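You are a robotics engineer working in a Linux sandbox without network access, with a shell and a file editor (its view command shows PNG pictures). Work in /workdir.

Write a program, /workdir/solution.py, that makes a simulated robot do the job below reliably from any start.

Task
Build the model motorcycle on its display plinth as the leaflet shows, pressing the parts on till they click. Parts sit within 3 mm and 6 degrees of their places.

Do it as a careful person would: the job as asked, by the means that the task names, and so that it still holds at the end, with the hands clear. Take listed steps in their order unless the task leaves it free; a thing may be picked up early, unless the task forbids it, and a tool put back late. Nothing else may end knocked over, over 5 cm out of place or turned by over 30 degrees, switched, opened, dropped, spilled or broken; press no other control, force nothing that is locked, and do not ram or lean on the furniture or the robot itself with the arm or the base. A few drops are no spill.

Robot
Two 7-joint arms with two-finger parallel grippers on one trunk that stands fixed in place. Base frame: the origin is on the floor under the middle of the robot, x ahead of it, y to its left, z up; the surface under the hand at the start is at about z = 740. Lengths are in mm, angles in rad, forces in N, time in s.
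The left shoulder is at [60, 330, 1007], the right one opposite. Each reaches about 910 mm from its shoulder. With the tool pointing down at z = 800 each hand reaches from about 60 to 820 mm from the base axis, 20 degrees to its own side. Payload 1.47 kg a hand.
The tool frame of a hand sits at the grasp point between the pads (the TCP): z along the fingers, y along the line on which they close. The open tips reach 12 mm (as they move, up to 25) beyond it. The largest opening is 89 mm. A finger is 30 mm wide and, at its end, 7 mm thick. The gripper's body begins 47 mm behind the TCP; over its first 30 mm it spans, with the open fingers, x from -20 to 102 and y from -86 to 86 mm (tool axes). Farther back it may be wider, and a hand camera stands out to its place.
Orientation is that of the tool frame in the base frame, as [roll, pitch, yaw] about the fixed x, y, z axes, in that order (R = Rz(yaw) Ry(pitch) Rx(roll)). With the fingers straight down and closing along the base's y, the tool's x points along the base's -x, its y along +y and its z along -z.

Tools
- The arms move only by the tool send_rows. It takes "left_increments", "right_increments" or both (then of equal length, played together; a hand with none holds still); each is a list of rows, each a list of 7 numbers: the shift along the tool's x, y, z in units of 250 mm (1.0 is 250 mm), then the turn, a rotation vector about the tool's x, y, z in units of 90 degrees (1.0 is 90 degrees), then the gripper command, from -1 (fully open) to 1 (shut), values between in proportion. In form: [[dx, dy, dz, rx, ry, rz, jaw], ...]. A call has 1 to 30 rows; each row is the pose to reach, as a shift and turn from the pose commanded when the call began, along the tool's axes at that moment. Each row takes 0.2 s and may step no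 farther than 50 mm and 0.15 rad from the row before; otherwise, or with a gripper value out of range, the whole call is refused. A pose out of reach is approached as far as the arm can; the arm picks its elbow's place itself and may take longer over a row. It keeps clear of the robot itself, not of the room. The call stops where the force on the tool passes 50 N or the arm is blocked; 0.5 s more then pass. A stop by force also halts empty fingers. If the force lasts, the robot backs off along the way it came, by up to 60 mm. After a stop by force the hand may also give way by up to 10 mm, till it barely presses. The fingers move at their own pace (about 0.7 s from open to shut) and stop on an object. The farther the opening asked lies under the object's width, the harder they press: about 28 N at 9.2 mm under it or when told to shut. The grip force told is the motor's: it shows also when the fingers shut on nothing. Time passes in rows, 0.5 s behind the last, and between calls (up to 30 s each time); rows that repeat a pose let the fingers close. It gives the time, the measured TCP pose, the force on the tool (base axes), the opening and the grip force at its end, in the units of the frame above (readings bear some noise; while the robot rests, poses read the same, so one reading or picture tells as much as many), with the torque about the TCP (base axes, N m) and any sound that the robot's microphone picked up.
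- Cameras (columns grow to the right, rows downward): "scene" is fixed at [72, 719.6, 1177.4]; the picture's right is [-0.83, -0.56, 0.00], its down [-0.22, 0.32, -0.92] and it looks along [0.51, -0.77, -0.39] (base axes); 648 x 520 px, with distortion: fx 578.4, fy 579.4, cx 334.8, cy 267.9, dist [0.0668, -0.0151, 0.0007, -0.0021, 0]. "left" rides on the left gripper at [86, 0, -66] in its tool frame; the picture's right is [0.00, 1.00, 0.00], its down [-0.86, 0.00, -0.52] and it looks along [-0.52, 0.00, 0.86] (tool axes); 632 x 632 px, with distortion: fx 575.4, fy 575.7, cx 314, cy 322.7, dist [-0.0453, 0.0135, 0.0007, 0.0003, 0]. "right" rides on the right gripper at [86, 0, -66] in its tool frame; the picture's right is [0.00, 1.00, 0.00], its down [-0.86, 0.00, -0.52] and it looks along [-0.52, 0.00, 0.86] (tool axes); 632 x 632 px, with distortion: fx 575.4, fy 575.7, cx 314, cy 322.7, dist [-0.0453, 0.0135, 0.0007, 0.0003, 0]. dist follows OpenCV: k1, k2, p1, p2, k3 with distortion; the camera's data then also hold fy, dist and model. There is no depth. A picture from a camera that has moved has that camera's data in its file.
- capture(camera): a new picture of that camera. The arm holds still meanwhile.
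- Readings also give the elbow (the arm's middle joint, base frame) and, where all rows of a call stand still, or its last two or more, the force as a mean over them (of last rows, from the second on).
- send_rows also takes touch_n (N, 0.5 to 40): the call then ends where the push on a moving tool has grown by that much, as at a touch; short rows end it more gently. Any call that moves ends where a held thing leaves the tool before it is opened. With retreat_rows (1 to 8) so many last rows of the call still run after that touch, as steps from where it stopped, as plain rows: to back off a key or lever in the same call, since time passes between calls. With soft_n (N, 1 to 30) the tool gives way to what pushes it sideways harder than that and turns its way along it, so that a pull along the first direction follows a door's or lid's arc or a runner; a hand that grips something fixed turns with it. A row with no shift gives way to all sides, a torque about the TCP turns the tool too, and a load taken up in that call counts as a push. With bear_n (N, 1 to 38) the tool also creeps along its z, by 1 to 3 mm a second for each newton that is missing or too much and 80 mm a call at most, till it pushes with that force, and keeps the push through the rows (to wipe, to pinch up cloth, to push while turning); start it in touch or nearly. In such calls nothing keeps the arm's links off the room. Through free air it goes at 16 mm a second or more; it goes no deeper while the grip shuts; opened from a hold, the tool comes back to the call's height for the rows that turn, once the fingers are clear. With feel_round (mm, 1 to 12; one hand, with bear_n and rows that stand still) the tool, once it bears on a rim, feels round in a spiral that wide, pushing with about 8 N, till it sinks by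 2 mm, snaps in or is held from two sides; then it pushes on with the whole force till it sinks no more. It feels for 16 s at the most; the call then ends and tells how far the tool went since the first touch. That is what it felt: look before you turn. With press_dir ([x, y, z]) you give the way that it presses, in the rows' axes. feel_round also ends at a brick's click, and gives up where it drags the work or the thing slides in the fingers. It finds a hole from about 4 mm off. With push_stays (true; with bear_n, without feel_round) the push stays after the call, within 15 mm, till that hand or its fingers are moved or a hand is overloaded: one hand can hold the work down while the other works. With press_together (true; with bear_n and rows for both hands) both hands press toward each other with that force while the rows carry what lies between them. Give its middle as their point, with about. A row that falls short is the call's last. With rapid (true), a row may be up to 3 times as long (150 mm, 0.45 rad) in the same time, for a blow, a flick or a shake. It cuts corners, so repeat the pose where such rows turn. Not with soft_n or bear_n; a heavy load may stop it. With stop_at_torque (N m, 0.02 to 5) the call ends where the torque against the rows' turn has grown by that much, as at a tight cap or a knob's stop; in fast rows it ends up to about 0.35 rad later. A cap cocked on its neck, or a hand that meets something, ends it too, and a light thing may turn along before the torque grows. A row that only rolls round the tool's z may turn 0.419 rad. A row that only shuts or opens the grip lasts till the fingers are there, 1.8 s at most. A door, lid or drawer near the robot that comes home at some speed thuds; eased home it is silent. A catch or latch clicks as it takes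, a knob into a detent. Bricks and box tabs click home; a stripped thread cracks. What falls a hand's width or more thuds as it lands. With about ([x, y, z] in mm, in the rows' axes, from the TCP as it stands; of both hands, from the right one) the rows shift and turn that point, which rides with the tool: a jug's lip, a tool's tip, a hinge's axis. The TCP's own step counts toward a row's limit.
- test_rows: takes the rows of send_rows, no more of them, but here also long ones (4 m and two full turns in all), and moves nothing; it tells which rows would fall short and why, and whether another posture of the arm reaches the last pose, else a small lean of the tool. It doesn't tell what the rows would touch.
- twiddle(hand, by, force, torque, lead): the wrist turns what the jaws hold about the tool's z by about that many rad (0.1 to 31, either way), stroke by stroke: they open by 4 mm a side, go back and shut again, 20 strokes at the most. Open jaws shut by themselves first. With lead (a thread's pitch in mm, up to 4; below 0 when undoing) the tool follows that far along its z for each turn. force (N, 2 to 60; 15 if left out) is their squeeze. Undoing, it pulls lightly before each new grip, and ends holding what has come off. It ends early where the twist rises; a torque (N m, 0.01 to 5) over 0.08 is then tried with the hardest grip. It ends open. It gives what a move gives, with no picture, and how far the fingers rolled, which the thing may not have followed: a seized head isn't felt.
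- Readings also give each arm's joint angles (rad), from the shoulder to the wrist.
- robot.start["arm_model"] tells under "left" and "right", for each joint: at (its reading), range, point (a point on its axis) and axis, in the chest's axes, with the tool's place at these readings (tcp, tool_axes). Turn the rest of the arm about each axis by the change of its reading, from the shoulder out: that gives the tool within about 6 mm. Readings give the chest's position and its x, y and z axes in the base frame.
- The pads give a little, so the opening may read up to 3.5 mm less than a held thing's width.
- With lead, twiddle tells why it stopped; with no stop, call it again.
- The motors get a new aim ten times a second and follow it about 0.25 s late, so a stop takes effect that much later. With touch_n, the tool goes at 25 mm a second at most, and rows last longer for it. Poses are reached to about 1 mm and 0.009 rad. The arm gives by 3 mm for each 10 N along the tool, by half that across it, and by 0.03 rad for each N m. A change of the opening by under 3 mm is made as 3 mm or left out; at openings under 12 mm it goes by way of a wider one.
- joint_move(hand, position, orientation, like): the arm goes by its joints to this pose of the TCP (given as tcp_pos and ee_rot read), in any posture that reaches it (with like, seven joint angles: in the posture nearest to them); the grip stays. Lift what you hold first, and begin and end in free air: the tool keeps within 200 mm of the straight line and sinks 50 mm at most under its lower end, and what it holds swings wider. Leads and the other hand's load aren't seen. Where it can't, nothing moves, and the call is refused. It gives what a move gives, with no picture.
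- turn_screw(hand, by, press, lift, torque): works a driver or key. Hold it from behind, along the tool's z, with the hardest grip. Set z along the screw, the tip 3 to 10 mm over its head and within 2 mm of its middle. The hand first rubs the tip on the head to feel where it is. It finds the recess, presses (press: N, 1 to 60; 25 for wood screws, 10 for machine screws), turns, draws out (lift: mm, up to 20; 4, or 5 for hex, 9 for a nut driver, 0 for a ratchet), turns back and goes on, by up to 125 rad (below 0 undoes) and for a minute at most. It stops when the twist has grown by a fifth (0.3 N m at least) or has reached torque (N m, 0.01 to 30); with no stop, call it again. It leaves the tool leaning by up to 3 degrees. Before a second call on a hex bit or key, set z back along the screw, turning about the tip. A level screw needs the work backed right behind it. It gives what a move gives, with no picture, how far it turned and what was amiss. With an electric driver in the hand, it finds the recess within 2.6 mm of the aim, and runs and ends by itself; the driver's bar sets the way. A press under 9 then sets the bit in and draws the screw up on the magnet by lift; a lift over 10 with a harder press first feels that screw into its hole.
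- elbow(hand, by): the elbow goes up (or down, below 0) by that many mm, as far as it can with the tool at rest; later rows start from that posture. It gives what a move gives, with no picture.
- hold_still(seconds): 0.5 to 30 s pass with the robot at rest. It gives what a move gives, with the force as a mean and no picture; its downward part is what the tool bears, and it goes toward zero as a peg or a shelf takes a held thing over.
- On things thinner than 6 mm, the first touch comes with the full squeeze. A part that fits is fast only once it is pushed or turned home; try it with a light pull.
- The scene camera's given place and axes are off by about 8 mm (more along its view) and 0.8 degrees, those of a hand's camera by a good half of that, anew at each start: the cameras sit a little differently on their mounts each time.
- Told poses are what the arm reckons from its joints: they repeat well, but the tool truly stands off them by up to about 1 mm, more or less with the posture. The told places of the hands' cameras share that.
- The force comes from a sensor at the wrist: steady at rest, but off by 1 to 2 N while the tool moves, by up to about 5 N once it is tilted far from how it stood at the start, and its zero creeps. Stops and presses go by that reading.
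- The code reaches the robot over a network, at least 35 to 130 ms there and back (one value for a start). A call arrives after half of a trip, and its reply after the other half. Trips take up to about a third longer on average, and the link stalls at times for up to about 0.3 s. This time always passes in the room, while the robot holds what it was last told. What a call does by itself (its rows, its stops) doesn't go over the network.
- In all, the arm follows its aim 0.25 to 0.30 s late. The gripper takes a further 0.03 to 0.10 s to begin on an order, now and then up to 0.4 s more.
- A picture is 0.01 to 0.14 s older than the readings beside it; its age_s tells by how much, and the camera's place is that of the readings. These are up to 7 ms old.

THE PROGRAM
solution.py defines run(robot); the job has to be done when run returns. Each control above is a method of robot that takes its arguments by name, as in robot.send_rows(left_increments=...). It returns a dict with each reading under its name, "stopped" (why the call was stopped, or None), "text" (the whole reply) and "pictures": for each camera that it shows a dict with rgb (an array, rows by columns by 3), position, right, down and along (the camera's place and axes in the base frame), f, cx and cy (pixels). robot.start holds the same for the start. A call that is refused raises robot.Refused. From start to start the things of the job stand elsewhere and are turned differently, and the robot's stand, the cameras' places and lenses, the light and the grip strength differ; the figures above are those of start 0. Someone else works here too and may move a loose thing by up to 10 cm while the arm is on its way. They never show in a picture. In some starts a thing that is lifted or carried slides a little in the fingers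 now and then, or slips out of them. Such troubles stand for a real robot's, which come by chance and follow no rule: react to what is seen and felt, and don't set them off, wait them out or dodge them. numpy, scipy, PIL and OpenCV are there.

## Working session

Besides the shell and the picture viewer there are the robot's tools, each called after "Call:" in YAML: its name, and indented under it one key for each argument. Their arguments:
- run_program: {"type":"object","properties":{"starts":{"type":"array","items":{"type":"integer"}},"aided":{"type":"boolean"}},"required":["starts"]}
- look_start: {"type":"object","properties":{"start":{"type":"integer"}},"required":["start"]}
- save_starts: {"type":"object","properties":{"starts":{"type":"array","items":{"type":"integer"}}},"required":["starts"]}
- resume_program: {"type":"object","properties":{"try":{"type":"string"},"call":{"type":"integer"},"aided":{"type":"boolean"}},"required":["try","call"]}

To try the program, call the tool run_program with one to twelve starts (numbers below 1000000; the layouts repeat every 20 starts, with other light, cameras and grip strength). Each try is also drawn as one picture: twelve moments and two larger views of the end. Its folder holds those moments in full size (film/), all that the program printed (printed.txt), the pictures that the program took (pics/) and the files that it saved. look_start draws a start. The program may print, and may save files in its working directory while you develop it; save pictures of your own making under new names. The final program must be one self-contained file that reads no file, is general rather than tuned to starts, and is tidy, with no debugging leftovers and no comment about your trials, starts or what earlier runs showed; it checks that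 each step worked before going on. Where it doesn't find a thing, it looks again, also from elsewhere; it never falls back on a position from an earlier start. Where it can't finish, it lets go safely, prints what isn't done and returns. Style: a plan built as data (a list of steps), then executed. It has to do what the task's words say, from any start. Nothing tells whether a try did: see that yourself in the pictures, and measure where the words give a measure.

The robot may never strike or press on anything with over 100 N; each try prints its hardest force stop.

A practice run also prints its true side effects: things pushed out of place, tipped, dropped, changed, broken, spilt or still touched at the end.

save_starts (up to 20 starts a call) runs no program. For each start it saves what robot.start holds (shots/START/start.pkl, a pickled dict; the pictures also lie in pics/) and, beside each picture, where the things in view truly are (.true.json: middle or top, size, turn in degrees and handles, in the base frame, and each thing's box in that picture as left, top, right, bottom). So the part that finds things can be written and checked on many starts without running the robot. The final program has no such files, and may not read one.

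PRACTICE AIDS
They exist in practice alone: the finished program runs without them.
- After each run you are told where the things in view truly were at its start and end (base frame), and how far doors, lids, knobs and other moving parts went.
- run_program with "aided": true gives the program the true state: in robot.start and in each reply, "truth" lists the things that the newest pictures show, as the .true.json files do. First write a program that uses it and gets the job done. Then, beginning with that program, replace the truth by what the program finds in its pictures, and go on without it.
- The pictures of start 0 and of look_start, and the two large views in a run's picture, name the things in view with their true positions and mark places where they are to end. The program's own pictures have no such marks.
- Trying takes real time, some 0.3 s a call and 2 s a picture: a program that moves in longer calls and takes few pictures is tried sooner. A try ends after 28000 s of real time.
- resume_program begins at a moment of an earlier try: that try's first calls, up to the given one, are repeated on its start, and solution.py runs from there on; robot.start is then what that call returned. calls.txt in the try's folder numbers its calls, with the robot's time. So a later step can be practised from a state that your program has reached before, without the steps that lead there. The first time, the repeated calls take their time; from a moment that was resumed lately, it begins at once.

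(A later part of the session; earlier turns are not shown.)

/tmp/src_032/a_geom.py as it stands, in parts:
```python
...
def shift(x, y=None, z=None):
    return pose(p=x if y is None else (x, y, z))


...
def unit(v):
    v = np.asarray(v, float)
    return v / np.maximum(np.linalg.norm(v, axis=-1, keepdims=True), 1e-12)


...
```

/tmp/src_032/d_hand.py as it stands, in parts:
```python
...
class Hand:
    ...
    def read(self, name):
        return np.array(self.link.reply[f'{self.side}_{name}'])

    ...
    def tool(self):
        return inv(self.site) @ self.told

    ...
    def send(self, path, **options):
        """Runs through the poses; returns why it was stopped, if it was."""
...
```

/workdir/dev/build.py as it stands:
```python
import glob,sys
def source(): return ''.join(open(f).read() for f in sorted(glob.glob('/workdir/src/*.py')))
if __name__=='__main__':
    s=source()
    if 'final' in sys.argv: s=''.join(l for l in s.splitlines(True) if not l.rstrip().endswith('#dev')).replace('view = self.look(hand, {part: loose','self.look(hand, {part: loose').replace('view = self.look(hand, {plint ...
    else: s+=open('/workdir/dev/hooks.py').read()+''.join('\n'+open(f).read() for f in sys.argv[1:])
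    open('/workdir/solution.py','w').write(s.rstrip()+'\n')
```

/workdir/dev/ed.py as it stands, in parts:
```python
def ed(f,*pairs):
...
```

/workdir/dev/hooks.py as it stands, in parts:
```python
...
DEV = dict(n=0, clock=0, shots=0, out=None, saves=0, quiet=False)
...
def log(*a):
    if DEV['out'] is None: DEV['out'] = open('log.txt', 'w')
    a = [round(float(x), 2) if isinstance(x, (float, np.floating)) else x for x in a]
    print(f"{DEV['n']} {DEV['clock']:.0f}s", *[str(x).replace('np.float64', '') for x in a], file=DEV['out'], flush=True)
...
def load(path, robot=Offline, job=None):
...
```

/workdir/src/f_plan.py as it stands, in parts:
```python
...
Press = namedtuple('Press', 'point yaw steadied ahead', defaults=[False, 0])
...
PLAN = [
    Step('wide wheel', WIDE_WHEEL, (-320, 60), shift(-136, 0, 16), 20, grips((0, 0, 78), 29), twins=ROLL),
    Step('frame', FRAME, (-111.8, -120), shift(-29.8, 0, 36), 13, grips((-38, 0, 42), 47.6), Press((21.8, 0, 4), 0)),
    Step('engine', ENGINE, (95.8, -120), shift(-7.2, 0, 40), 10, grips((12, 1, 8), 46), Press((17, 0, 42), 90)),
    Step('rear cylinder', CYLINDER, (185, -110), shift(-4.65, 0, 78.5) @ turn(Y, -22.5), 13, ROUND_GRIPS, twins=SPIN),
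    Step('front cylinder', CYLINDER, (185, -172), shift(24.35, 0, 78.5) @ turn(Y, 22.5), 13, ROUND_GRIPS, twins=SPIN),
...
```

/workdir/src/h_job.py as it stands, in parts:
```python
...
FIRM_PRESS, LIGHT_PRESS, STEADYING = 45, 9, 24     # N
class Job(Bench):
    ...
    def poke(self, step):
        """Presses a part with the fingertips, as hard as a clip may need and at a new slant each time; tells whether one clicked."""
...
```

```bash
cd /workdir; cat src/d_hand.py
```

```text
# ---------------------------------------------------------------- the hands

OPEN = 88.9
FINGER = (slab('hand', -15.3, 15.3, 3.6, -39, 0) + box('hand', -8, 8, 3, 10, -43, -6.5)
          + box('hand', -14.5, 14.5, -1.6, 15.5, -51, -36) + tube('hand', 8, (-12, 22.4, -58), (12, 22.4, -58)))
FINGER, FINGER_SHADOW = (Shape(moved([(paint, p + margin * np.sign(p - p.mean(0))) for paint, p in FINGER], shift(0, 3.6, 0)))
                         for margin in (0, 0.8))
KNUCKLE = Shape(hull('hand', [(x, y, z) for x in (-7, 7) for y, z in ((0, -6), (54, 19), (41, 45), (0, 6))]))
PALM = Shape(hull('hand', [(a * x, b * 52, z) for x, z in ((22, -47), (33, -150)) for a in (1, -1) for b in (1, -1)])
             + slab('hand', -49, -28, 15, -117, -84) + tube('hand', 46, (0, 0, -150), (0, 0, -290))
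             + prism('hand', -16, 16, (61, -84), (88, -62), (102, -84), (75, -103)) + tube('hand', 6, (30, 0, -120), (70, 0, -92)))


def tip(width):
    """How far the fingertips reach beyond the TCP at this opening."""
    return np.sqrt(55 ** 2 - (width / 2 - 9) ** 2) - 30


def gripper(T, width, finger=FINGER):
    """The gripper at the pose T as a list of (shape, pose), the fingers first."""
    sides = [T, T @ turn(Z, 180)]
    swing = turn(X, 40.15 - np.degrees(np.arcsin((width / 2 - 9) / 55)))
    return ([(finger, S @ shift(0, width / 2, tip(width))) for S in sides]
            + [(KNUCKLE, S @ shift(0, 35, -88) @ swing) for S in sides] + [(PALM, T)])


class Trouble(Exception):
    """Something didn't go as it should."""


class Stuck(Exception):
    """The job can't go on."""


class Link:
    """The robot, with its latest readings and the sounds of the clips so far."""

    def __init__(self, robot):
        self.robot, self.reply, self.sounds = robot, robot.start, []

    def ask(self, name, **arguments):
        try:
            reply = getattr(self.robot, name)(**arguments)
        except self.robot.Refused as refusal:
            raise Trouble(f'{name} was refused: {refusal}') from refusal
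        self.sounds += re.findall('snap|pop', str(reply.get('heard')))
        return reply

    def call(self, name, **arguments):
        """Moves the robot; returns why it was stopped, if it was."""
        self.reply = self.ask(name, **arguments)
        return self.reply['stopped']


class Hand:
    """One arm. Its poses are those of the TCP in the board's frame."""

    def __init__(self, link, side):
        self.link, self.side, self.sign = link, side, 1 if side == 'left' else -1
        self.other = None
        self.jaw, self.load, self.load_width, self.setbacks = -1.0, None, 0, 0
        self.site = self.mean_site = np.eye(4)      # the board in the base frame: as seen last, and on the whole
        start = link.robot.start
        self.told_mount = self.mount = inv(self.told) @ View(start['pictures'][side]).told     # the camera on the tool
        model = start['arm_model'][side]
        chest = pose(np.transpose(start['chest axes']), start['chest position'])
        self.pivots, self.axes = apply(chest, model['point']), unit(model['axis']) @ chest[:3, :3].T
        self.rest, self.limits = np.array(model['at']), np.array([*model['range'][:6], (-99, 99)])
        self.rest_tool = chest @ pose(Rotation.from_matrix(np.transpose(model['tool_axes'])).as_matrix(), model['tcp'])
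        self.spin = np.sign(self.axes[6] @ self.rest_tool[:3, 2])

    def read(self, name):
        return np.array(self.link.reply[f'{self.side}_{name}'])

    @property
    def told(self):
        return pose(Rotation.from_euler('xyz', self.read('ee_rot')).as_matrix(), self.read('tcp_pos'))

    @property
    def tool(self):
        return inv(self.site) @ self.told

    @property
    def width(self):
        return float(self.read('width'))

    @property
    def force(self):
        return self.read('wrist_force') @ self.site[:3, :3]

    @property
    def shoulder(self):
        return apply(inv(self.site), self.pivots[1])

    def bodies(self, T):
        """The gripper and what it holds, with the tool at T."""
        return gripper(T, self.width) + ([(self.load.shape, T @ self.load.pose)] if self.load else [])

    def view(self, picture=None):
        view = View(picture or self.link.ask('capture', camera=self.side)['pictures'][self.side])
        view.hand, view.width, view.told, view.error = self, self.width, view.told @ inv(self.told_mount), np.eye(4)
        view.other = inv(self.other.tool) @ self.tool, self.other.width
        return view

    def forward(self, joints):
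        """The tool's pose (base frame) at these joint angles, and its Jacobian."""
        R, p, pivots, axes = np.eye(3), np.zeros(3), np.zeros((7, 3)), np.zeros((7, 3))
        for k, step in enumerate(Rotation.from_rotvec(self.axes * (joints - self.rest)[:, None]).as_matrix()):
            pivots[k], axes[k] = R @ self.pivots[k] + p, R @ self.axes[k]
            R = R @ step
            p = pivots[k] - R @ self.pivots[k]
        T = pose(R, p) @ self.rest_tool
        return T, np.c_[np.cross(axes, T[:3, 3] - pivots) / 300, axes].T

    def follow(self, path, joints):
        """The joint angles at the end of a path, or None where it leaves the arm's reach. The last joint is taken to be endless."""
        for goal in path:
            goal = self.site @ goal
            for _ in range(12):
                T, J = self.forward(joints)
                miss = np.r_[(goal - T)[:3, 3] / 300, Rotation.from_matrix(goal[:3, :3] @ T[:3, :3].T).as_rotvec()]
                if np.abs(miss).max() < 0.005:
                    break
                ease = 1 - ((joints - self.limits.mean(1)) / np.ptp(self.limits, axis=1) * 2) ** 6 * 0.95
                step = ease * (J.T @ np.linalg.solve(J * ease @ J.T + 1e-3 * np.eye(6), miss))
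                joints = np.clip(joints + step, self.limits[:, 0] + 0.05, self.limits[:, 1] - 0.05)
            else:
                return None
        return joints

    def strain(self, T, spare=10):
        """How awkward it is for the wrist to be at T; inf unless the arm gets there and back with some to spare."""
        T = shift(spare * unit((T[:3, 3] - self.shoulder) * [1, 1, 0])) @ T
        beyond = [T, T @ shift(0, 0, -40 - 3 * spare), shift(0, 0, 45 + 5 * spare) @ T]
        joints = self.follow(line(inv(self.site) @ self.rest_tool, T, 60)[::2] + beyond, self.rest)
        roll = np.inf if joints is None else np.arccos(np.cos(joints[6]))
        return 100 * max(0, roll - 1.6) if roll < np.pi - 0.02 * spare else np.inf

    def reaches(self, T, spare=10):
        return self.strain(T, spare) < np.inf

    def can_go(self, path):
        """Asks the robot whether the arm would get along a path."""
        rows = self.rows(path[::-1 - len(path) // 30][::-1])
        with suppress(Trouble):
            return 'fall short' not in self.link.ask('test_rows', **rows)['text']
        return False

    def rows(self, path):
        back = inv(self.tool)
        rows = [[*map(float, to_twist(back @ T) / np.repeat([250, np.pi / 2], 3)), self.jaw] for T in path]
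        return {f'{self.side}_increments': rows}

    def send(self, path, **options):
        """Runs through the poses; returns why it was stopped, if it was."""
        for k in range(0, len(path), 19):
            lead = line(self.tool, path[k], 49)
            if len(lead) > 2:
                return 'the arm fell short'
            stopped = self.link.call('send_rows', **self.rows(lead + path[k + 1:k + 19]), **options)
            self.check_load()
            if stopped:
                return stopped
        return None

    def unwind(self, T):
        """Rises, and goes to T by the joints, into the plainest posture."""
        self.go(shift(0, 0, max(0, 330 - self.tool[2, 3])) @ self.tool)
        like = self.follow(line(inv(self.site) @ self.rest_tool, T), self.rest)
        like = self.rest if like is None else np.r_[like[:6], np.angle(np.exp(1j * like[6]))]
        T = self.site @ T
        self.link.call('joint_move', hand=self.side, position=T[:3, 3].tolist(), like=like.tolist(),
                       orientation=Rotation.from_matrix(T[:3, :3]).as_euler('xyz').tolist())
        self.check_load()

    def check_load(self):
        if self.load and self.width < max(self.load_width - 2.5, 1.2):
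            self.link.call('send_rows', **self.rows([self.tool] * 2))
            self.load_width = self.width
            if self.width < 1.2:
                part = self.let_go()
                part.known = False
                raise Trouble(f'the {part.name} slipped out of the fingers')

    def go(self, goal, step=40, **options):
        return self.send(line(self.tool, goal, step), **options)

    def set_jaw(self, width):
        self.jaw = float(np.clip(1 - 2 * width / OPEN, -1, 1))

    def spread(self, width):
        self.set_jaw(width)
        for _ in range(3):
            self.send([self.tool] * 2)
            if self.width > width - 3.5 if width else self.read('finger_force') > 15:
                return

    def take(self, part):
        part.pose, part.hand, part.base = inv(self.tool) @ part.place, self, None
        self.load, self.load_width, self.setbacks = part, self.width, 0

    def let_go(self):
        part, self.load = self.load, None
        if part.hand is self:
            part.pose, part.hand = part.place, None
        return part
```

```bash
cd /workdir; cat dev/watch.py; python - <<'E'
import json,glob
f=glob.glob('shots/0/pics/*left*.true.json')[0]
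d=json.load(open(f)); 
print(type(d)); 
for t in (d if isinstance(d,list) else d.get('things',d)): print(t)
E
for d in runs/034_start9*; do echo "== $d"; awk '/##### fork/{f=1} /##### handle/{f=0} /TROUBLE/{f=0} f' $d/log.txt | grep -a "after\|touch \[\|push 45\|snap" | sed -e 's/^[0-9]* [0-9]*s *//' -e 's/push 45 //' -e 's/call send_rows.*/SNAP/' -e 's/plinth.*//' | tr -s ' ' | tr '\n' '|' ; echo; done
```

```text
class Watch:
    words=('cyl','engine')
    def __init__(s, robot): s.r = robot; s.start = robot.start; s.Refused = robot.Refused; s.last=None
    def __getattr__(s, k):
        def call(**kw):
            r = getattr(s.r, k)(**kw)
            if k=='send_rows':
                t=s.r.capture(camera='scene')['truth']
                now=[(a['name'][:6], a.get('centre', a.get('middle')), a.get('yaw')) for a in t if any(w in a['name'] for w in s.words)]
                if now!=s.last: print('TRUTH',now)
                s.last=now
            return r
        return call
<class 'dict'>
{'name': 'wide wheel', 'centre': [680.0, 328.0, 799.0], 'size': [106.0, 48.0, 106.0], 'yaw': -84.0, 'tilt': 0, 'foot_top_z': [746.0, 852.0], 'box': [440, 459, 546, 568]}
{'name': 'narrow wheel', 'centre': [751.0, -308.0, 799.0], 'size': [106.0, 44.0, 106.0], 'yaw': -84.0, 'tilt': 0, 'foot_top_z': [746.0, 852.0]}
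{'name': 'finned cylinder', 'centre': [502.0, -491.0, 753.0], 'size': [27.0, 27.0, 39.0], 'yaw': -172.0, 'tilt': 86, 'foot_top_z': [738.0, 768.0]}
{'name': 'finned cylinder', 'centre': [505.0, -199.0, 765.0], 'size': [27.0, 27.0, 39.0], 'yaw': -84.0, 'tilt': 0, 'foot_top_z': [746.0, 785.0]}
{'name': 'pillion pad', 'centre': [476.0, 265.0, 752.0], 'size': [48.0, 32.0, 12.0], 'yaw': -84.0, 'tilt': 0, 'foot_top_z': [746.0, 758.0], 'box': [415, 257, 479, 302]}
{'name': 'leather pannier', 'centre': [402.0, 353.0, 764.0], 'size': [57.0, 20.0, 37.0], 'yaw': -84.0, 'tilt': 0, 'foot_top_z': [746.0, 783.0], 'box': [537, 171, 637, 220]}
{'name': 'leather pannier', 'centre': [413.0, 258.0, 764.0], 'size': [57.0, 20.0, 37.0], 'yaw': -84.0, 'tilt': 0, 'foot_top_z': [746.0, 783.0], 'box': [408, 185, 497, 233]}
{'name': 'main frame', 'centre': [521.0, 101.0, 796.0], 'size': [228.0, 78.0, 99.0], 'yaw': -84.0, 'tilt': 0, 'foot_top_z': [746.0, 845.0], 'box': [69, 282, 386, 423]}
{'name': 'engine block', 'centre': [548.0, -104.0, 771.0], 'size': [88.0, 46.0, 50.0], 'yaw': -84.0, 'tilt': 0, 'foot_top_z': [746.0, 796.0], 'box': [-14, 332, 63, 397]}
{'name': 'twin exhaust', 'centre': [440.0, 72.0, 778.0], 'size': [195.0, 25.0, 64.0], 'yaw': -84.0, 'tilt': 0, 'foot_top_z': [746.0, 810.0], 'box': [49, 212, 324, 301]}
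{'name': 'frame backbone', 'centre': [609.0, -341.0, 785.0], 'size': [159.0, 18.0, 63.0], 'yaw': -84.0, 'tilt': 0, 'foot_top_z': [754.0, 817.0]}
{'name': 'rear fender', 'centre': [565.0, 320.0, 776.0], 'size': [126.0, 98.0, 59.0], 'yaw': -84.0, 'tilt': 0, 'foot_top_z': [746.0, 805.0], 'box': [430, 318, 579, 422]}
{'name': 'painted tank', 'centre': [461.0, -102.0, 760.0], 'size': [84.0, 56.0, 28.0], 'yaw': -84.0, 'tilt': 0, 'foot_top_z': [746.0, 773.0], 'box': [-14, 234, 33, 300]}
{'name': 'rider saddle', 'centre': [465.0, 364.0, 752.0], 'size': [56.0, 50.0, 12.0], 'yaw': -84.0, 'tilt': 0, 'foot_top_z': [746.0, 758.0], 'box': [536, 234, 614, 297]}
{'name': 'front fork', 'centre': [682.0, -346.0, 807.0], 'size': [112.0, 46.0, 114.0], 'yaw': -84.0, 'tilt': 0, 'foot_top_z': [750.0, 864.0]}
{'name': 'round headlamp', 'centre': [502.0, -285.0, 771.0], 'size': [26.0, 28.0, 34.0], 'yaw': -84.0, 'tilt': 0, 'foot_top_z': [754.0, 788.0]}
== runs/034_start90
after [ 0.58 0.49 0.05 0.26 -0.04 -0.01] 0.86 |touch [ 0.54 -0.22 -1.52 -0.04 -0.2 -0.11]|touch [-0.1 -0.06 0.17 0.17 0.18 0.08]|[-0.2 -0.2 -0. ] 0.0|[ 0.07 -1.31 5.8 ] 0.5|[-0.7 -0.41 12.8 ] 1.1|[-0.49 -0.43 17.7 ] 1.5|[-0.24 -2.54 22.69] 1.9|SNAP|[-0.89 -0.54 26.7 ] 2.0|after [-0.42 0.63 1.02 1.06 1.12 -0.7 ] 0.86 |touch [ 0.55 -0.41 -0.25 0.3 0.04 -0.04]|touch [-0.25 0.42 -0.05 -0.11 -0.16 0.04]|[-0. -0.1 -0.3] 0.0|[-0.21 -0.7 5.4 ] 0.5|[-0.72 -1.3 11.8 ] 1.0|[-0.4 -0.52 17.8 ] 1.3|[-0.09 -0.13 22.4 ] 2.5|SNAP|[-1.32 -1.41 26.1 ] 3.2|
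== runs/034_start91
after [ 1.17 -0.25 0.11 -0.09 -0.1 -0.22] 0.85 |touch [-0.13 -0.68 -0.6 -0.09 -0.16 -0.21]|touch [-0.19 -0.13 0.84 -0.33 0.04 0.12]|[ 0. 0.1 -0.2] 0.0|[ 0.57 -0.61 5.3 ] 0.3|[-0.83 0.2 10.4 ] 0.4|[-0.36 -0.21 16. ] 1.0|[ 1.91 -1.45 20.7 ] 1.4|SNAP|[ 0.11 -0.43 24.1 ] 1.5|after [-0.59 -0.76 1.32 -0.64 0.46 -0.07] 0.79 |touch [ 0.58 -0.29 -0.46 0.23 0.09 -0.1 ]|touch [ 0.14 0.58 0.83 -0.04 0.01 -0.08]|[-0.1 0.2 0.1] 0.0|[ 0.39 -0.2 5.1 ] 0.5|[ 0.27 -0.6 10.2 ] 1.0|SNAP|[ 1.74 -2.32 15.6 ] 2.0|
== runs/034_start93
after [ 1.26 0.18 0.01 -0.04 -0.12 -0.13] 0.82 |touch [ 0.52 0.43 -0.56 -0.02 -0.01 -0.26]|touch [ 0.02 -0.24 -0.2 -0.04 -0.05 0.21]|[-0.39 0.15 0.1 ] 0.0|[0.21 0.16 4.7 ] 0.2|[0.18 0.85 9.5 ] 0.3|[-0.36 -0.12 16. ] 0.7|[-0.32 0.26 19.3 ] 1.0|[-0.07 -0.89 22.7 ] 1.4|[-0.73 0.38 27.2 ] 1.5|SNAP|[ 0.06 0.37 31.2 ] 1.8|after [-0.8 0.93 1.29 1.4 0.39 -0.41] 0.81 |touch [ 0.68 -0.19 -0.64 0.14 0.05 -0.1 ]|touch [ 0.3 -0.23 -0.52 0.02 -0.03 -0.14]|[ 0. 0. -0.3] 0.0|[ 0.37 -0.16 4. ] 0.5|[-0.22 -0.01 9.5 ] 0.8|[-0.02 0.15 15.1 ] 1.2|[-0.78 -0.28 19.2 ] 1.6|[-0.41 -0.44 22.7 ] 2.1|SNAP|[-0.04 -0.7 27.2 ] 3.2|
== runs/034_start95
after [ 1.09 1. -0.23 0.18 -0.22 0.19] 0.84 |touch [ 0.23 0.34 -0.84 -0.01 0.24 0.09]|touch [ 0.27 0.28 0.13 -0.33 -0.24 0. ]|[ 0.16 -0.61 -0.1 ] 0.0|[ 0.93 -0.98 5.5 ] 0.2|[ 0.07 -0.13 11.2 ] 0.6|[-0.46 -0.5 15.1 ] 1.1|[ 0.13 -0.55 19. ] 1.5|[-0.52 -1.21 22.9 ] 1.7|SNAP|[ 0.38 -1.19 28.2 ] 1.8|after [ 0.13 0.89 0.8 1.15 0.17 -0.28] 0.85 |touch [-0.04 0.06 -0.34 0.1 -0.18 -0.3 ]|touch [ 0.43 -0.07 -0.19 -0.31 -0.2 -0.4 ]|[0.32 0.28 0.4 ] 0.0|[ 0.26 -0.44 5.4 ] 0.7|[-0.35 -0.51 10.2 ] 1.0|SNAP|[-1.12 0.13 15.2 ] 2.3|
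== runs/034_start96
after [ 0.89 0.35 -0.14 0.11 -0.12 0.17] 0.8 |touch [-0.32 0.22 1.08 0.07 -0.01 0. ]|touch [ 0.28 0.3 0.45 0.23 -0.12 0.46]|[ 0.3 -0.08 0.1 ] 0.0|[ 0.83 -0.65 5.5 ] 0.2|[ 0.11 -0.48 11.5 ] 0.5|[ 0.83 -0.93 16.3 ] 1.1|SNAP|[ 1.31 -0.8 20.5 ] 1.4|after [-0.04 1.09 0.49 1.23 0.57 -0.7 ] 0.79 |touch [ 0.85 -0.53 1.19 -0.04 0.27 -0.23]|touch [-0.14 0.42 0.34 -0.18 0.08 -0.17]|[0.29 0.12 0.4 ] 0.0|[0.09 0. 4.9 ] 0.4|[ 1.01 -0.45 10.5 ] 0.7|[ 0.72 -0.87 16.3 ] 1.1|[ 0.58 -0.18 20.2 ] 1.8|SNAP|[ 1.12 -1.06 23.7 ] 2.7|
== runs/034_start97
after [ 0.58 0.08 0.07 0.05 -0.03 -0.32] 0.86 |touch [ 0.14 -0.67 0.19 0.05 0.12 -0.1 ]|touch [ 0.2 -0.53 0.83 -0.21 0.42 -0.22]|[ 0.19 -0.31 0.1 ] 0.0|[ 0.57 -0.63 5.1 ] 0.5|[ 0.13 -1.33 10.8 ] 0.5|[-0.73 0.28 15.6 ] 1.1|[ 0.4 -1.56 20.2 ] 1.4|[-0.23 -2.05 24.69] 1.8|[ 0.8 -0.89 27.9 ] 1.8|SNAP|[ 1.47 -1.23 32.5 ] 2.4|after [-0.6 0.77 0.87 1.32 0.32 -0.34] 0.84 |touch [ 0.38 0.78 0.33 -0.04 0.15 0.11]|touch [ 0.3 0.38 0.82 -0.02 0.04 0.02]|[0.11 0.5 0. ] 0.0|[0.1 0.38 5. ] 0.7|[ 0.06 -0.33 10.5 ] 1.1|[ 0.44 -0.66 16.2 ] 1.6|SNAP|[ 1.19 -1.89 20.1 ] 2.6|
== runs/034_start98
after [ 0.6 0.34 0.37 0.16 -0.14 0.09] 0.8 |touch [-0.6 0.07 -0.94 -0.42 0.02 0.28]|touch [-0.29 0.04 0.06 0.03 0.15 0.18]|[-0.21 -0.08 -0.1 ] 0.0|[ 0.01 -0.91 4.8 ] 0.2|[-0.29 0.41 10.4 ] 0.3|[-1.06 -0.23 15.7 ] 0.9|[ 0.23 -1.45 19.8 ] 1.1|[-0.22 -0.82 23.8 ] 1.6|[-0.29 -0.41 27.3 ] 1.6|SNAP|[-0.48 -0.2 31.2 ] 1.9|after [-0.59 -0.7 1.11 -0.98 0.66 -0.02] 0.77 |touch [ 0.54 0.3 -0.41 -0.04 0.23 -0.2 ]|touch [ 0.08 0.03 0.06 -0.21 -0.04 0.07]|[-0.18 0.22 -0.1 ] 0.0|[-0.13 -0.2 4.6 ] 0.3|[-0.5 0.32 9.5 ] 0.6|[ 0.3 -0.77 15.4 ] 1.1|[ 0.41 0.62 19.1 ] 1.79|SNAP|[-0.34 -1.03 22.1 ] 2.6|
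```

```bash
cd /workdir/dev; cat > x3.py <<'E'
def run(robot):
    import glob
    job,_=load(glob.glob('/workdir/runs/034_start98/s*_v_handlebar_after.pkl')[0],robot)
    DEV['out']=sys.stdout; DEV['quiet']=True
    step=next(s for s in PLAN if s.name=='handlebar'); job.parts['handlebar'].pose=step.seat
    press=job.press
    def mine(hand,down,zero,limit,rock):
        z0=hand.tool[:3,3]; n=len(job.link.sounds)
        press(hand,-Z,zero,33,False)
        for d in (Y,-Y,-X,X):
            for k in (0.7,0.7,-0.7,-0.7):
                if len(job.link.sounds)>n: return
                hand.send([shift(k*d)@hand.tool]*3)
                log('side',k*d,hand.force-zero,hand.tool[:3,3]-z0, hand.read('moment')@hand.site[:3,:3])
    job.press=mine
    log(job.poke(step))
E
python build.py x3.py; grep -n "^456\|^457" ../runs/034_start98/calls.txt | cut -c1-200
```

```text
456:456 557.5 s capture
457:457 559.2 s send_rows
```

Call:
resume_program:
  try: "034_start98"
  call: 456

```text
start 98: the program ran to its end; ended at 586 s after 22 calls; force stops 0; side effects: none; picture: runs/035_start98/film.png
truly, at the start (base frame, mm): wide wheel middle [644.0, 295.0, 799.0], turned -85.0 degrees; narrow wheel middle [697.0, -343.0, 799.0], turned -85.0 degrees; finned cylinder middle [517.0, -223.0, 765.0], turned -85.0 degrees; finned cylinder middle [455.0, -228.0, 765.0], turned -85.0 degrees; pillion pad middle [438.0, 237.0, 752.0], turned -85.0 degrees; leather pannier middle [367.0, 327.0, 764.0], turned -85.0 degrees; leather pannier middle [375.0, 232.0, 764.0], turned -85.0 degrees; main frame middle [479.0, 72.0, 796.0], turned -85.0 degrees; engine block middle [500.0, -134.0, 771.0], turned -85.0 degrees; twin exhaust middle [397.0, 45.0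, 778.0], turned -85.0 degrees; frame backbone middle [554.0, -373.0, 785.0], turned -85.0 degrees; rear fender middle [529.0, 289.0, 776.0], turned -85.0 degrees; painted tank middle [414.0, -130.0, 760.0], turned -85.0 degrees; rider saddle middle [429.0, 336.0, 752.0], turned -85.0 degrees; front fork middle [627.0, -379.0, 807.0], turned -85.0 degrees; round headlamp middle [449.0, -314.0, 771.0], turned -85.0 degrees
truly, at the end (base frame, mm): wide wheel middle [600.0, 107.0, 815.0], turned -85.0 degrees; narrow wheel middle [623.0, -165.0, 815.0], turned -85.0 degrees; finned cylinder middle [611.0, -16.0, 843.0], turned -86.0 degrees; finned cylinder middle [614.0, -61.0, 843.0], turned -88.0 degrees; pillion pad middle [438.0, 237.0, 752.0], turned -85.0 degrees; leather pannier middle [367.0, 327.0, 764.0], turned -85.0 degrees; leather pannier middle [375.0, 232.0, 764.0], turned -85.0 degrees; main frame middle [606.0, 1.0, 832.0], turned -85.0 degrees; engine block middle [612.0, -21.0, 812.0], turned -85.0 degrees; twin exhaust middle [579.0, 11.0, 818.0], turned -85.0 degrees; frame backbone middle [613.0, -39.0, 886.0], turned -85.0 degrees; rear fender middle [600.0, 105.0, 853.0], turned -85.0 degrees; painted tank middle [614.0, -51.0, 898.0], turned -85.0 degrees; rider saddle middle [606.0, 37.0, 871.0], turned -85.0 degrees; front fork middle [623.0, -153.0, 865.0], turned -85.0 degrees; round headlamp middle [622.0, -141.0, 903.0], turned -86.0 degrees
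462 566s touch [-0.16  0.33 -1.92 -0.36  0.33  0.08]
468 574s touch [ 0.54  0.17 -2.08  0.03  0.07 -0.4 ]
469 575s steady [ 1.2  -2.29 24.9 ]
469 575s    push 33 [-0.   0.   0.2] 0.0
470 576s    push 33 [ 0.56 -0.45  4.9 ] 0.9
471 577s    push 33 [ 0.58 -0.05 10.  ] 1.0
472 578s    push 33 [-0.23 -0.08 15.9 ] 1.2
473 579s    push 33 [-0.22 -0.98 19.7 ] 1.4
474 580s    push 33 [ 0.16 -0.11 23.  ] 1.5
475 581s    push 33 [-0.38 -0.47 26.6 ] 1.7
476 582s    call send_rows {} {'heard': 'snap'}
476 582s    push 33 [ 0.76 -1.17 29.5 ] 2.6
478 586s True
```

```bash
cd /workdir/dev; cat > x3.py <<'E'
def run(robot):
    import glob
    job,_=load(glob.glob('/workdir/runs/034_start98/s*_v_handlebar_after.pkl')[0],robot)
    DEV['out']=sys.stdout; DEV['quiet']=True
    step=next(s for s in PLAN if s.name=='handlebar'); job.parts['handlebar'].pose=step.seat
    press=job.press
    def mine(hand,down,zero,limit,rock):
        z0=hand.tool[:3,3]; n=len(job.link.sounds); m0=hand.read('moment')
        press(hand,down,zero,31,True)
        for d in (Y,-Y,-X,X):
            for k in (0.7,0.7,-0.7,-0.7):
                if len(job.link.sounds)>n: return
                hand.send([shift(k*d)@hand.tool]*3)
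                log('side',k*d,hand.force-zero,hand.tool[:3,3]-z0, 1000*(hand.read('moment')-m0)@hand.site[:3,:3])
    job.press=mine
    if job.poke(step): return
    job.press=press
    hand=job.right; part=job.parts['handlebar']; plinth=job.scene.plinth
    for y in (9,-9):
        log('poke at',y)
        if job.poke(step._replace(press=Press((0,y,23.8),180,True,0))): return
E
python build.py x3.py
```

```text
(no output)
```

Call:
resume_program:
  try: "034_start98"
  call: 456

```text
start 98: the program ran to its end; ended at 644 s after 65 calls; force stops 0; side effects: none; picture: runs/036_start98/film.png
truly, at the start (base frame, mm): wide wheel middle [644.0, 295.0, 799.0], turned -85.0 degrees; narrow wheel middle [697.0, -343.0, 799.0], turned -85.0 degrees; finned cylinder middle [517.0, -223.0, 765.0], turned -85.0 degrees; finned cylinder middle [455.0, -228.0, 765.0], turned -85.0 degrees; pillion pad middle [438.0, 237.0, 752.0], turned -85.0 degrees; leather pannier middle [367.0, 327.0, 764.0], turned -85.0 degrees; leather pannier middle [375.0, 232.0, 764.0], turned -85.0 degrees; main frame middle [479.0, 72.0, 796.0], turned -85.0 degrees; engine block middle [500.0, -134.0, 771.0], turned -85.0 degrees; twin exhaust middle [397.0, 45.0, 778.0], turned -85.0 degrees; frame backbone middle [554.0, -373.0, 785.0], turned -85.0 degrees; rear fender middle [529.0, 289.0, 776.0], turned -85.0 degrees; painted tank middle [414.0, -130.0, 760.0], turned -85.0 degrees; rider saddle middle [429.0, 336.0, 752.0], turned -85.0 degrees; front fork middle [627.0, -379.0, 807.0], turned -85.0 degrees; round headlamp middle [449.0, -314.0, 771.0], turned -85.0 degrees
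truly, at the end (base frame, mm): wide wheel middle [601.0, 107.0, 815.0], turned -85.0 degrees; narrow wheel middle [624.0, -165.0, 815.0], turned -85.0 degrees; finned cylinder middle [612.0, -17.0, 843.0], turned -86.0 degrees; finned cylinder middle [615.0, -61.0, 843.0], turned -88.0 degrees; pillion pad middle [438.0, 237.0, 752.0], turned -85.0 degrees; leather pannier middle [367.0, 327.0, 764.0], turned -85.0 degrees; leather pannier middle [375.0, 232.0, 764.0], turned -85.0 degrees; main frame middle [607.0, 0.0, 832.0], turned -85.0 degrees; engine block middle [613.0, -21.0, 812.0], turned -85.0 degrees; twin exhaust middle [580.0, 11.0, 818.0], turned -85.0 degrees; frame backbone middle [614.0, -40.0, 886.0], turned -85.0 degrees; rear fender middle [601.0, 105.0, 853.0], turned -85.0 degrees; painted tank middle [615.0, -51.0, 898.0], turned -85.0 degrees; rider saddle middle [607.0, 37.0, 871.0], turned -85.0 degrees; front fork middle [624.0, -154.0, 865.0], turned -85.0 degrees; round headlamp middle [623.0, -141.0, 903.0], turned -86.0 degrees
  push 31 [0.11 0.09 0.2 ] 0.0
470 576s    push 31 [ 0.16 -0.42  4.9 ] 0.42
471 577s    push 31 [-0.56 -0.55  9.6 ] 0.56
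472 579s    push 31 [-0.79  0.37 14.1 ] 0.53
473 580s    push 31 [-1.2   0.41 20.2 ] 0.76
474 582s    push 31 [-0.82 -0.93 24.1 ] 1.52
475 584s    push 31 [-1.21 -0.7  26.3 ] 1.79
476 585s    push 31 [-1.49 -0.47 30.1 ] 2.0
477 586s side [0.  0.7 0. ] [-1.4  -0.58 30.  ] [ 3.12  0.03 -1.7 ] [-18.18  21.67  -0.03]
478 588s side [0.  0.7 0. ] [-1.88 -2.55 30.5 ] [ 3.24  0.32 -1.7 ] [-87.04  37.74  -0.14]
479 589s side [-0.  -0.7 -0. ] [-1.87 -2.45 30.4 ] [ 3.25  0.42 -1.7 ] [-77.09  36.86   9.88]
480 590s side [-0.  -0.7 -0. ] [-1.72 -0.75 30.  ] [ 3.23  0.22 -1.7 ] [-60.64  -4.73  -0.09]
481 591s side [-0.  -0.7 -0. ] [-2.3   1.71 29.7 ] [ 3.32  0.01 -1.59] [10.83  9.09  0.01]
482 592s side [-0.  -0.7 -0. ] [-2.38  2.02 29.5 ] [ 3.31 -0.09 -1.59] [72.35 23.78  0.11]
483 594s side [0.  0.7 0. ] [-2.57  2.13 29.5 ] [ 3.31 -0.09 -1.59] [ 38.98 -13.45   0.06]
484 595s side [0.  0.7 0. ] [-1.85  0.06 29.9 ] [ 3.32  0.11 -1.69] [-19.92   1.74  -0.03]
485 596s side [-0.7 -0.  -0. ] [-1.96 -0.03 29.8 ] [ 3.32  0.11 -1.69] [-11.71 -19.05  -0.01]
486 597s side [-0.7 -0.  -0. ] [-0.78 -0.33 29.9 ] [ 3.13  0.13 -1.7 ] [-11.74 -19.05  19.99]
487 598s side [0.7 0.  0. ] [-0.76 -0.13 29.8 ] [ 3.13  0.23 -1.7 ] [-30.79  -7.34  19.95]
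488 600s side [0.7 0.  0. ] [-1.4  -0.58 29.7 ] [ 3.23  0.22 -1.7 ] [-28.14  22.54  -0.05]
489 601s side [0.7 0.  0. ] [-2.41 -0.69 29.9 ] [ 3.44  0.3  -1.69] [-48.05  24.28 -10.08]
490 602s side [0.7 0.  0. ] [-3.33  1.5  29.59] [ 3.52  0.09 -1.59] [ 21.7   18.18 -19.97]
491 603s side [-0.7 -0.  -0. ] [-3.13  1.48 29.7 ] [ 3.52 -0.01 -1.79] [12.59 29.01 -9.99]
492 604s side [-0.7 -0.  -0. ] [-1.87 -0.24 29.9 ] [ 3.33  0.11 -1.89] [-9.09 10.83 -0.02]
494 608s poke at 9
502 617s touch [-0.08  0.58 -1.44  0.06 -0.07 -0.03]
508 624s touch [ 0.34 -0.05 -2.04  0.08 -0.09 -0.02]
509 626s steady [-0.35 -2.77 24.2 ]
509 626s    push 45 [-0.11 -0.09 -0.  ] 0.0
510 627s    push 45 [0.03 0.4  4.4 ] 0.5
511 628s    push 45 [0.34 0.57 9.5 ] 0.7
512 630s    push 45 [ 0.73 -0.57 14.5 ] 1.3
513 631s    push 45 [ 1.07 -1.2  21.  ] 1.6
514 633s    push 45 [ 0.66 -0.06 24.5 ] 1.7
515 634s    push 45 [ 0.16 -0.01 27.8 ] 1.8
516 636s    push 45 [ 0.62 -0.45 31.1 ] 2.0
517 638s    push 45 [ 0.89 -1.78 35.1 ] 2.1
518 639s    push 45 [ 0.37 -0.83 38.4 ] 2.2
519 641s    push 45 [ 0.54 -1.15 43.6 ] 2.3
520 642s    call send_rows {} {'heard': 'snap'}
```

```bash
cd /workdir/dev; cat ed.py; cp -r ../src /tmp/src_034; python - <<'E'
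from ed import ed
ed('h_job','''    def press(self, hand, down, zero, limit, rock=False):
        """Brings the push along down to the limit in steps, without pushing sideways. It ends early at the sound of a clip.

        With rock, it sways by a millimetre along the model at each step, so that a narrow part doesn't jam on its pegs."""''',
'''    def press(self, hand, down, zero, limit, rock=0):
        """Brings the push along down to the limit in steps, without pushing sideways. It ends early at the sound of a clip.

        At each step it sways along the model by rock (mm for each newton), which rights a narrow part that leans on its pegs."""''',
'''            sway = (1, 1, -1, -1, 0) if rock and push > 8 else (0, 0)
            hand.send([shift(move * (1 if k else 0.6) + side * X) @ hand.tool for k, side in enumerate(sway)])''',
'''            sway = (1, 1, -1, -1, 0) if rock and push > 8 else (0, 0)
            hand.send([shift(move * (1 if k else 0.6) + side * rock * push * X) @ hand.tool for k, side in enumerate(sway)])''',
'''        ahead = step.press.ahead + (0, 0.1, -0.1)[self.parts[step.name].pokes % 3]
        self.press(hand, unit(ahead * X - Z), zero, FIRM_PRESS, step.press.steadied)''',
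'''        ahead = (0, 0.1, -0.1)[self.parts[step.name].pokes % 3]
        self.press(hand, unit(ahead * X - Z), zero, FIRM_PRESS, step.press.rock)''',
'''force, (hand.tool[:3, 3] - start) @ down)  #dev''','''force, (hand.tool[:3, 3] - start) @ down, (hand.tool[:3, 3] - start)[:2])  #dev''')
ed('f_plan',"'point yaw steadied ahead'","'point yaw steadied rock'",
"Press((-55, 0, 113), 90, True)","Press((-55, 0, 113), 90, True, 0.05)",
"Press((-3, 0, 41.5), 90, True)","Press((-3, 0, 41.5), 90, True, 0.05)",
"Press((0, 0, 23.8), 180, True, 0.1)","Press((0, 0, 23.8), 180, True, 0.11)")
E
cat > x2.py <<'E'
def run(robot):
    import glob
    job,_=load(glob.glob('/workdir/runs/034_start98/s*_v_handlebar_after.pkl')[0],robot)
    DEV['out']=sys.stdout; DEV['quiet']=True
    step=next(s for s in PLAN if s.name=='handlebar'); job.parts['handlebar'].pose=step.seat
    log(job.poke(step))
E
python build.py x2.py
```

```text
def ed(f,*pairs):
    p='/workdir/src/'+f+'.py' if '/' not in f else f; s=open(p).read()
    for a,b in zip(pairs[::2],pairs[1::2]):
        if isinstance(a,tuple):
            i=s.index(a[0]); j=s.index(a[1],i+1) if a[1] else len(s); s=s[:i]+b+s[j:]
        else:
            assert s.count(a)==1,(s.count(a),a); s=s.replace(a,b)
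    open(p,'w').write(s)
```

Call:
resume_program:
  try: "034_start98"
  call: 456

```text
start 98: the program ran to its end; ended at 589 s after 22 calls; force stops 0; side effects: none; picture: runs/037_start98/film.png
truly, at the start (base frame, mm): wide wheel middle [644.0, 295.0, 799.0], turned -85.0 degrees; narrow wheel middle [697.0, -343.0, 799.0], turned -85.0 degrees; finned cylinder middle [517.0, -223.0, 765.0], turned -85.0 degrees; finned cylinder middle [455.0, -228.0, 765.0], turned -85.0 degrees; pillion pad middle [438.0, 237.0, 752.0], turned -85.0 degrees; leather pannier middle [367.0, 327.0, 764.0], turned -85.0 degrees; leather pannier middle [375.0, 232.0, 764.0], turned -85.0 degrees; main frame middle [479.0, 72.0, 796.0], turned -85.0 degrees; engine block middle [500.0, -134.0, 771.0], turned -85.0 degrees; twin exhaust middle [397.0, 45.0, 778.0], turned -85.0 degrees; frame backbone middle [554.0, -373.0, 785.0], turned -85.0 degrees; rear fender middle [529.0, 289.0, 776.0], turned -85.0 degrees; painted tank middle [414.0, -130.0, 760.0], turned -85.0 degrees; rider saddle middle [429.0, 336.0, 752.0], turned -85.0 degrees; front fork middle [627.0, -379.0, 807.0], turned -85.0 degrees; round headlamp middle [449.0, -314.0, 771.0], turned -85.0 degrees
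truly, at the end (base frame, mm): wide wheel middle [600.0, 107.0, 815.0], turned -85.0 degrees; narrow wheel middle [623.0, -165.0, 815.0], turned -85.0 degrees; finned cylinder middle [611.0, -17.0, 843.0], turned -86.0 degrees; finned cylinder middle [615.0, -61.0, 843.0], turned -88.0 degrees; pillion pad middle [438.0, 237.0, 752.0], turned -85.0 degrees; leather pannier middle [367.0, 327.0, 764.0], turned -85.0 degrees; leather pannier middle [375.0, 232.0, 764.0], turned -85.0 degrees; main frame middle [606.0, 1.0, 832.0], turned -85.0 degrees; engine block middle [612.0, -21.0, 812.0], turned -85.0 degrees; twin exhaust middle [579.0, 11.0, 818.0], turned -85.0 degrees; frame backbone middle [613.0, -40.0, 886.0], turned -85.0 degrees; rear fender middle [600.0, 105.0, 853.0], turned -85.0 degrees; painted tank middle [614.0, -51.0, 898.0], turned -85.0 degrees; rider saddle middle [606.0, 37.0, 871.0], turned -85.0 degrees; front fork middle [623.0, -153.0, 865.0], turned -85.0 degrees; round headlamp middle [622.0, -141.0, 903.0], turned -86.0 degrees
462 566s touch [-0.12  0.94 -1.52 -0.24  0.22 -0.26]
468 574s touch [ 0.1  -0.25 -2.31 -0.14  0.2  -0.04]
469 576s steady [-0.24 -3.88 25.6 ]
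469 576s    push 45 [0.31 0.07 0.2 ] 0.0 [0. 0.]
470 576s    push 45 [ 0.98 -0.19  4.7 ] 0.6 [0.52 0.16]
471 577s    push 45 [-0.01  0.1  10.1 ] 0.8 [0.82 0.13]
472 579s    push 45 [ 0.56 -0.25 15.4 ] 1.0 [0.72 0.14]
473 581s    push 45 [ 0.65 -1.36 20.1 ] 1.1 [0.84 0.43]
474 582s    push 45 [ 0.51 -0.65 23.5 ] 1.3 [0.83 0.33]
475 584s    push 45 [-0.15 -0.09 26.8 ] 1.5 [ 0.6  -0.05]
476 585s    call send_rows {} {'heard': 'snap'}
476 585s    push 45 [ 0.86 -1.18 29.4 ] 2.4 [ 1.39 -0.22]
478 589s True
```

Call:
resume_program:
  try: "034_start98"
  call: 456

```text
start 98: the program ran to its end; ended at 587 s after 21 calls; force stops 0; side effects: none; picture: runs/038_start98/film.png
truly, at the start (base frame, mm): wide wheel middle [644.0, 295.0, 799.0], turned -85.0 degrees; narrow wheel middle [697.0, -343.0, 799.0], turned -85.0 degrees; finned cylinder middle [517.0, -223.0, 765.0], turned -85.0 degrees; finned cylinder middle [455.0, -228.0, 765.0], turned -85.0 degrees; pillion pad middle [438.0, 237.0, 752.0], turned -85.0 degrees; leather pannier middle [367.0, 327.0, 764.0], turned -85.0 degrees; leather pannier middle [375.0, 232.0, 764.0], turned -85.0 degrees; main frame middle [479.0, 72.0, 796.0], turned -85.0 degrees; engine block middle [500.0, -134.0, 771.0], turned -85.0 degrees; twin exhaust middle [397.0, 45.0, 778.0], turned -85.0 degrees; frame backbone middle [554.0, -373.0, 785.0], turned -85.0 degrees; rear fender middle [529.0, 289.0, 776.0], turned -85.0 degrees; painted tank middle [414.0, -130.0, 760.0], turned -85.0 degrees; rider saddle middle [429.0, 336.0, 752.0], turned -85.0 degrees; front fork middle [627.0, -379.0, 807.0], turned -85.0 degrees; round headlamp middle [449.0, -314.0, 771.0], turned -85.0 degrees
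truly, at the end (base frame, mm): wide wheel middle [600.0, 107.0, 815.0], turned -85.0 degrees; narrow wheel middle [623.0, -165.0, 815.0], turned -85.0 degrees; finned cylinder middle [611.0, -17.0, 843.0], turned -86.0 degrees; finned cylinder middle [615.0, -61.0, 843.0], turned -88.0 degrees; pillion pad middle [438.0, 237.0, 752.0], turned -85.0 degrees; leather pannier middle [367.0, 327.0, 764.0], turned -85.0 degrees; leather pannier middle [375.0, 232.0, 764.0], turned -85.0 degrees; main frame middle [606.0, 1.0, 832.0], turned -85.0 degrees; engine block middle [612.0, -21.0, 812.0], turned -85.0 degrees; twin exhaust middle [579.0, 11.0, 818.0], turned -85.0 degrees; frame backbone middle [613.0, -40.0, 886.0], turned -85.0 degrees; rear fender middle [600.0, 105.0, 853.0], turned -85.0 degrees; painted tank middle [614.0, -51.0, 898.0], turned -85.0 degrees; rider saddle middle [606.0, 37.0, 871.0], turned -85.0 degrees; front fork middle [623.0, -153.0, 865.0], turned -85.0 degrees; round headlamp middle [622.0, -141.0, 903.0], turned -86.0 degrees
462 566s touch [-0.03  1.15 -1.52 -0.36  0.22 -0.15]
468 574s touch [ 0.39  0.45 -1.97  0.34 -0.21  0.08]
469 575s steady [-0.03 -3.7  25.6 ]
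469 575s    push 45 [-0.01 -0.1   0.1 ] 0.0 [0. 0.]
470 576s    push 45 [ 0.66 -0.36  5.  ] 0.5 [0.72 0.24]
471 577s    push 45 [-0.02 -0.1   9.8 ] 0.6 [0.91 0.12]
472 579s    push 45 [ 0.7  -0.86 16.  ] 0.9 [0.64 0.45]
473 580s    push 45 [ 0.11 -0.71 19.6 ] 1.0 [0.84 0.43]
474 582s    push 45 [ 0.23 -0.42 23.  ] 1.2 [1.12 0.1 ]
475 584s    call send_rows {} {'heard': 'snap'}
475 584s    push 45 [-0.09  0.51 24.9 ] 2.1 [ 1.49 -0.23]
477 587s True
```

```bash
cd /workdir/dev; sed -i 's/034_start98/032_start65/' x2.py; python build.py x2.py; awk '/##### handlebar/{f=1} f' ../runs/032_start65/log.txt | grep -a after | head -1;  awk '/##### handlebar/{f=1} f' ../runs/034_start95/log.txt | grep -a after | head -1; head -c 300 ../runs/033_start65/calls.txt
```

```text
462 555s after [ 0.77  1.3   2.76  1.13 -2.49 -0.43] 0.72 plinth [ 0.09  1.74 -0.1 ]
488 601s after [ 0.83  0.9   2.74  0.94 -2.61 -0.33] 0.73 plinth [-0.47  1.32  0.16]
1 1.4 s test_rows
2 3.4 s send_rows
3 3.5 s test_rows
4 6.7 s send_rows
5 6.8 s capture
6 7.0 s test_rows
7 9.0 s send_rows
8 9.1 s capture
9 9.3 s test_rows
10 12.6 s send_rows
11 12.7 s capture
12 12.9 s test_rows
13 16.7 s send_rows
14 16.8 s capture
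15 17.1 s test_rows
16 19.6 s send_rows
17 19.
```

Call:
resume_program:
  try: "032_start65"
  call: 462

```text
start 65: the program ran to its end; ended at 584 s after 20 calls; force stops 0; side effects: none; picture: runs/039_start65/film.png
truly, at the start (base frame, mm): wide wheel middle [632.0, 357.0, 799.0], turned -89.0 degrees; narrow wheel middle [642.0, -283.0, 799.0], turned -89.0 degrees; finned cylinder middle [470.0, -151.0, 765.0], turned -89.0 degrees; finned cylinder middle [408.0, -152.0, 765.0], turned -89.0 degrees; pillion pad middle [423.0, 314.0, 752.0], turned -89.0 degrees; leather pannier middle [359.0, 408.0, 764.0], turned -89.0 degrees; leather pannier middle [360.0, 313.0, 764.0], turned -89.0 degrees; main frame middle [453.0, 146.0, 796.0], turned -89.0 degrees; engine block middle [460.0, -61.0, 771.0], turned -89.0 degrees; twin exhaust middle [369.0, 124.0, 778.0], turned -89.0 degrees; frame backbone middle [497.0, -303.0, 785.0], turned -89.0 degrees; rear fender middle [517.0, 359.0, 776.0], turned -89.0 degrees; painted tank middle [374.0, -51.0, 760.0], turned -89.0 degrees; rider saddle middle [421.0, 413.0, 752.0], turned -89.0 degrees; front fork middle [570.0, -314.0, 807.0], turned -89.0 degrees; round headlamp middle [396.0, -237.0, 771.0], turned -89.0 degrees
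truly, at the end (base frame, mm): wide wheel middle [577.0, 172.0, 815.0], turned -89.0 degrees; narrow wheel middle [581.0, -100.0, 815.0], turned -89.0 degrees; finned cylinder middle [579.0, 48.0, 843.0], turned -89.0 degrees; finned cylinder middle [579.0, 4.0, 843.0], turned -86.0 degrees; pillion pad middle [423.0, 314.0, 752.0], turned -89.0 degrees; leather pannier middle [359.0, 408.0, 764.0], turned -89.0 degrees; leather pannier middle [360.0, 313.0, 764.0], turned -89.0 degrees; main frame middle [575.0, 66.0, 832.0], turned -89.0 degrees; engine block middle [580.0, 44.0, 812.0], turned -89.0 degrees; twin exhaust middle [549.0, 78.0, 818.0], turned -89.0 degrees; frame backbone middle [579.0, 25.0, 886.0], turned -89.0 degrees; rear fender middle [577.0, 170.0, 853.0], turned -89.0 degrees; painted tank middle [579.0, 14.0, 898.0], turned -90.0 degrees; rider saddle middle [578.0, 102.0, 871.0], turned -89.0 degrees; front fork middle [580.0, -89.0, 865.0], turned -89.0 degrees; round headlamp middle [580.0, -77.0, 903.0], turned -88.0 degrees
468 564s touch [-0.17  0.55 -0.79  0.15  0.12  0.4 ]
474 572s touch [-0.09  0.37 -3.17  0.41  0.11 -0.28]
475 573s steady [-0.55 -5.04 26.79]
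475 573s    push 45 [-0.01 -0.3  -0.2 ] 0.0 [0. 0.]
476 574s    push 45 [0.91 0.09 5.1 ] 0.5 [0.5  0.29]
477 575s    push 45 [ 0.94  1.   10.8 ] 0.7 [ 0.6  -0.01]
478 577s    push 45 [ 1.25  0.91 16.7 ] 1.0 [ 0.2  -0.01]
479 579s    push 45 [ 0.66  1.32 20.7 ] 1.7 [-0.3  0. ]
480 580s    call send_rows {} {'heard': 'snap'}
480 580s    push 45 [ 3.66  0.98 25.59] 2.3 [1.5  0.17]
482 584s True
```

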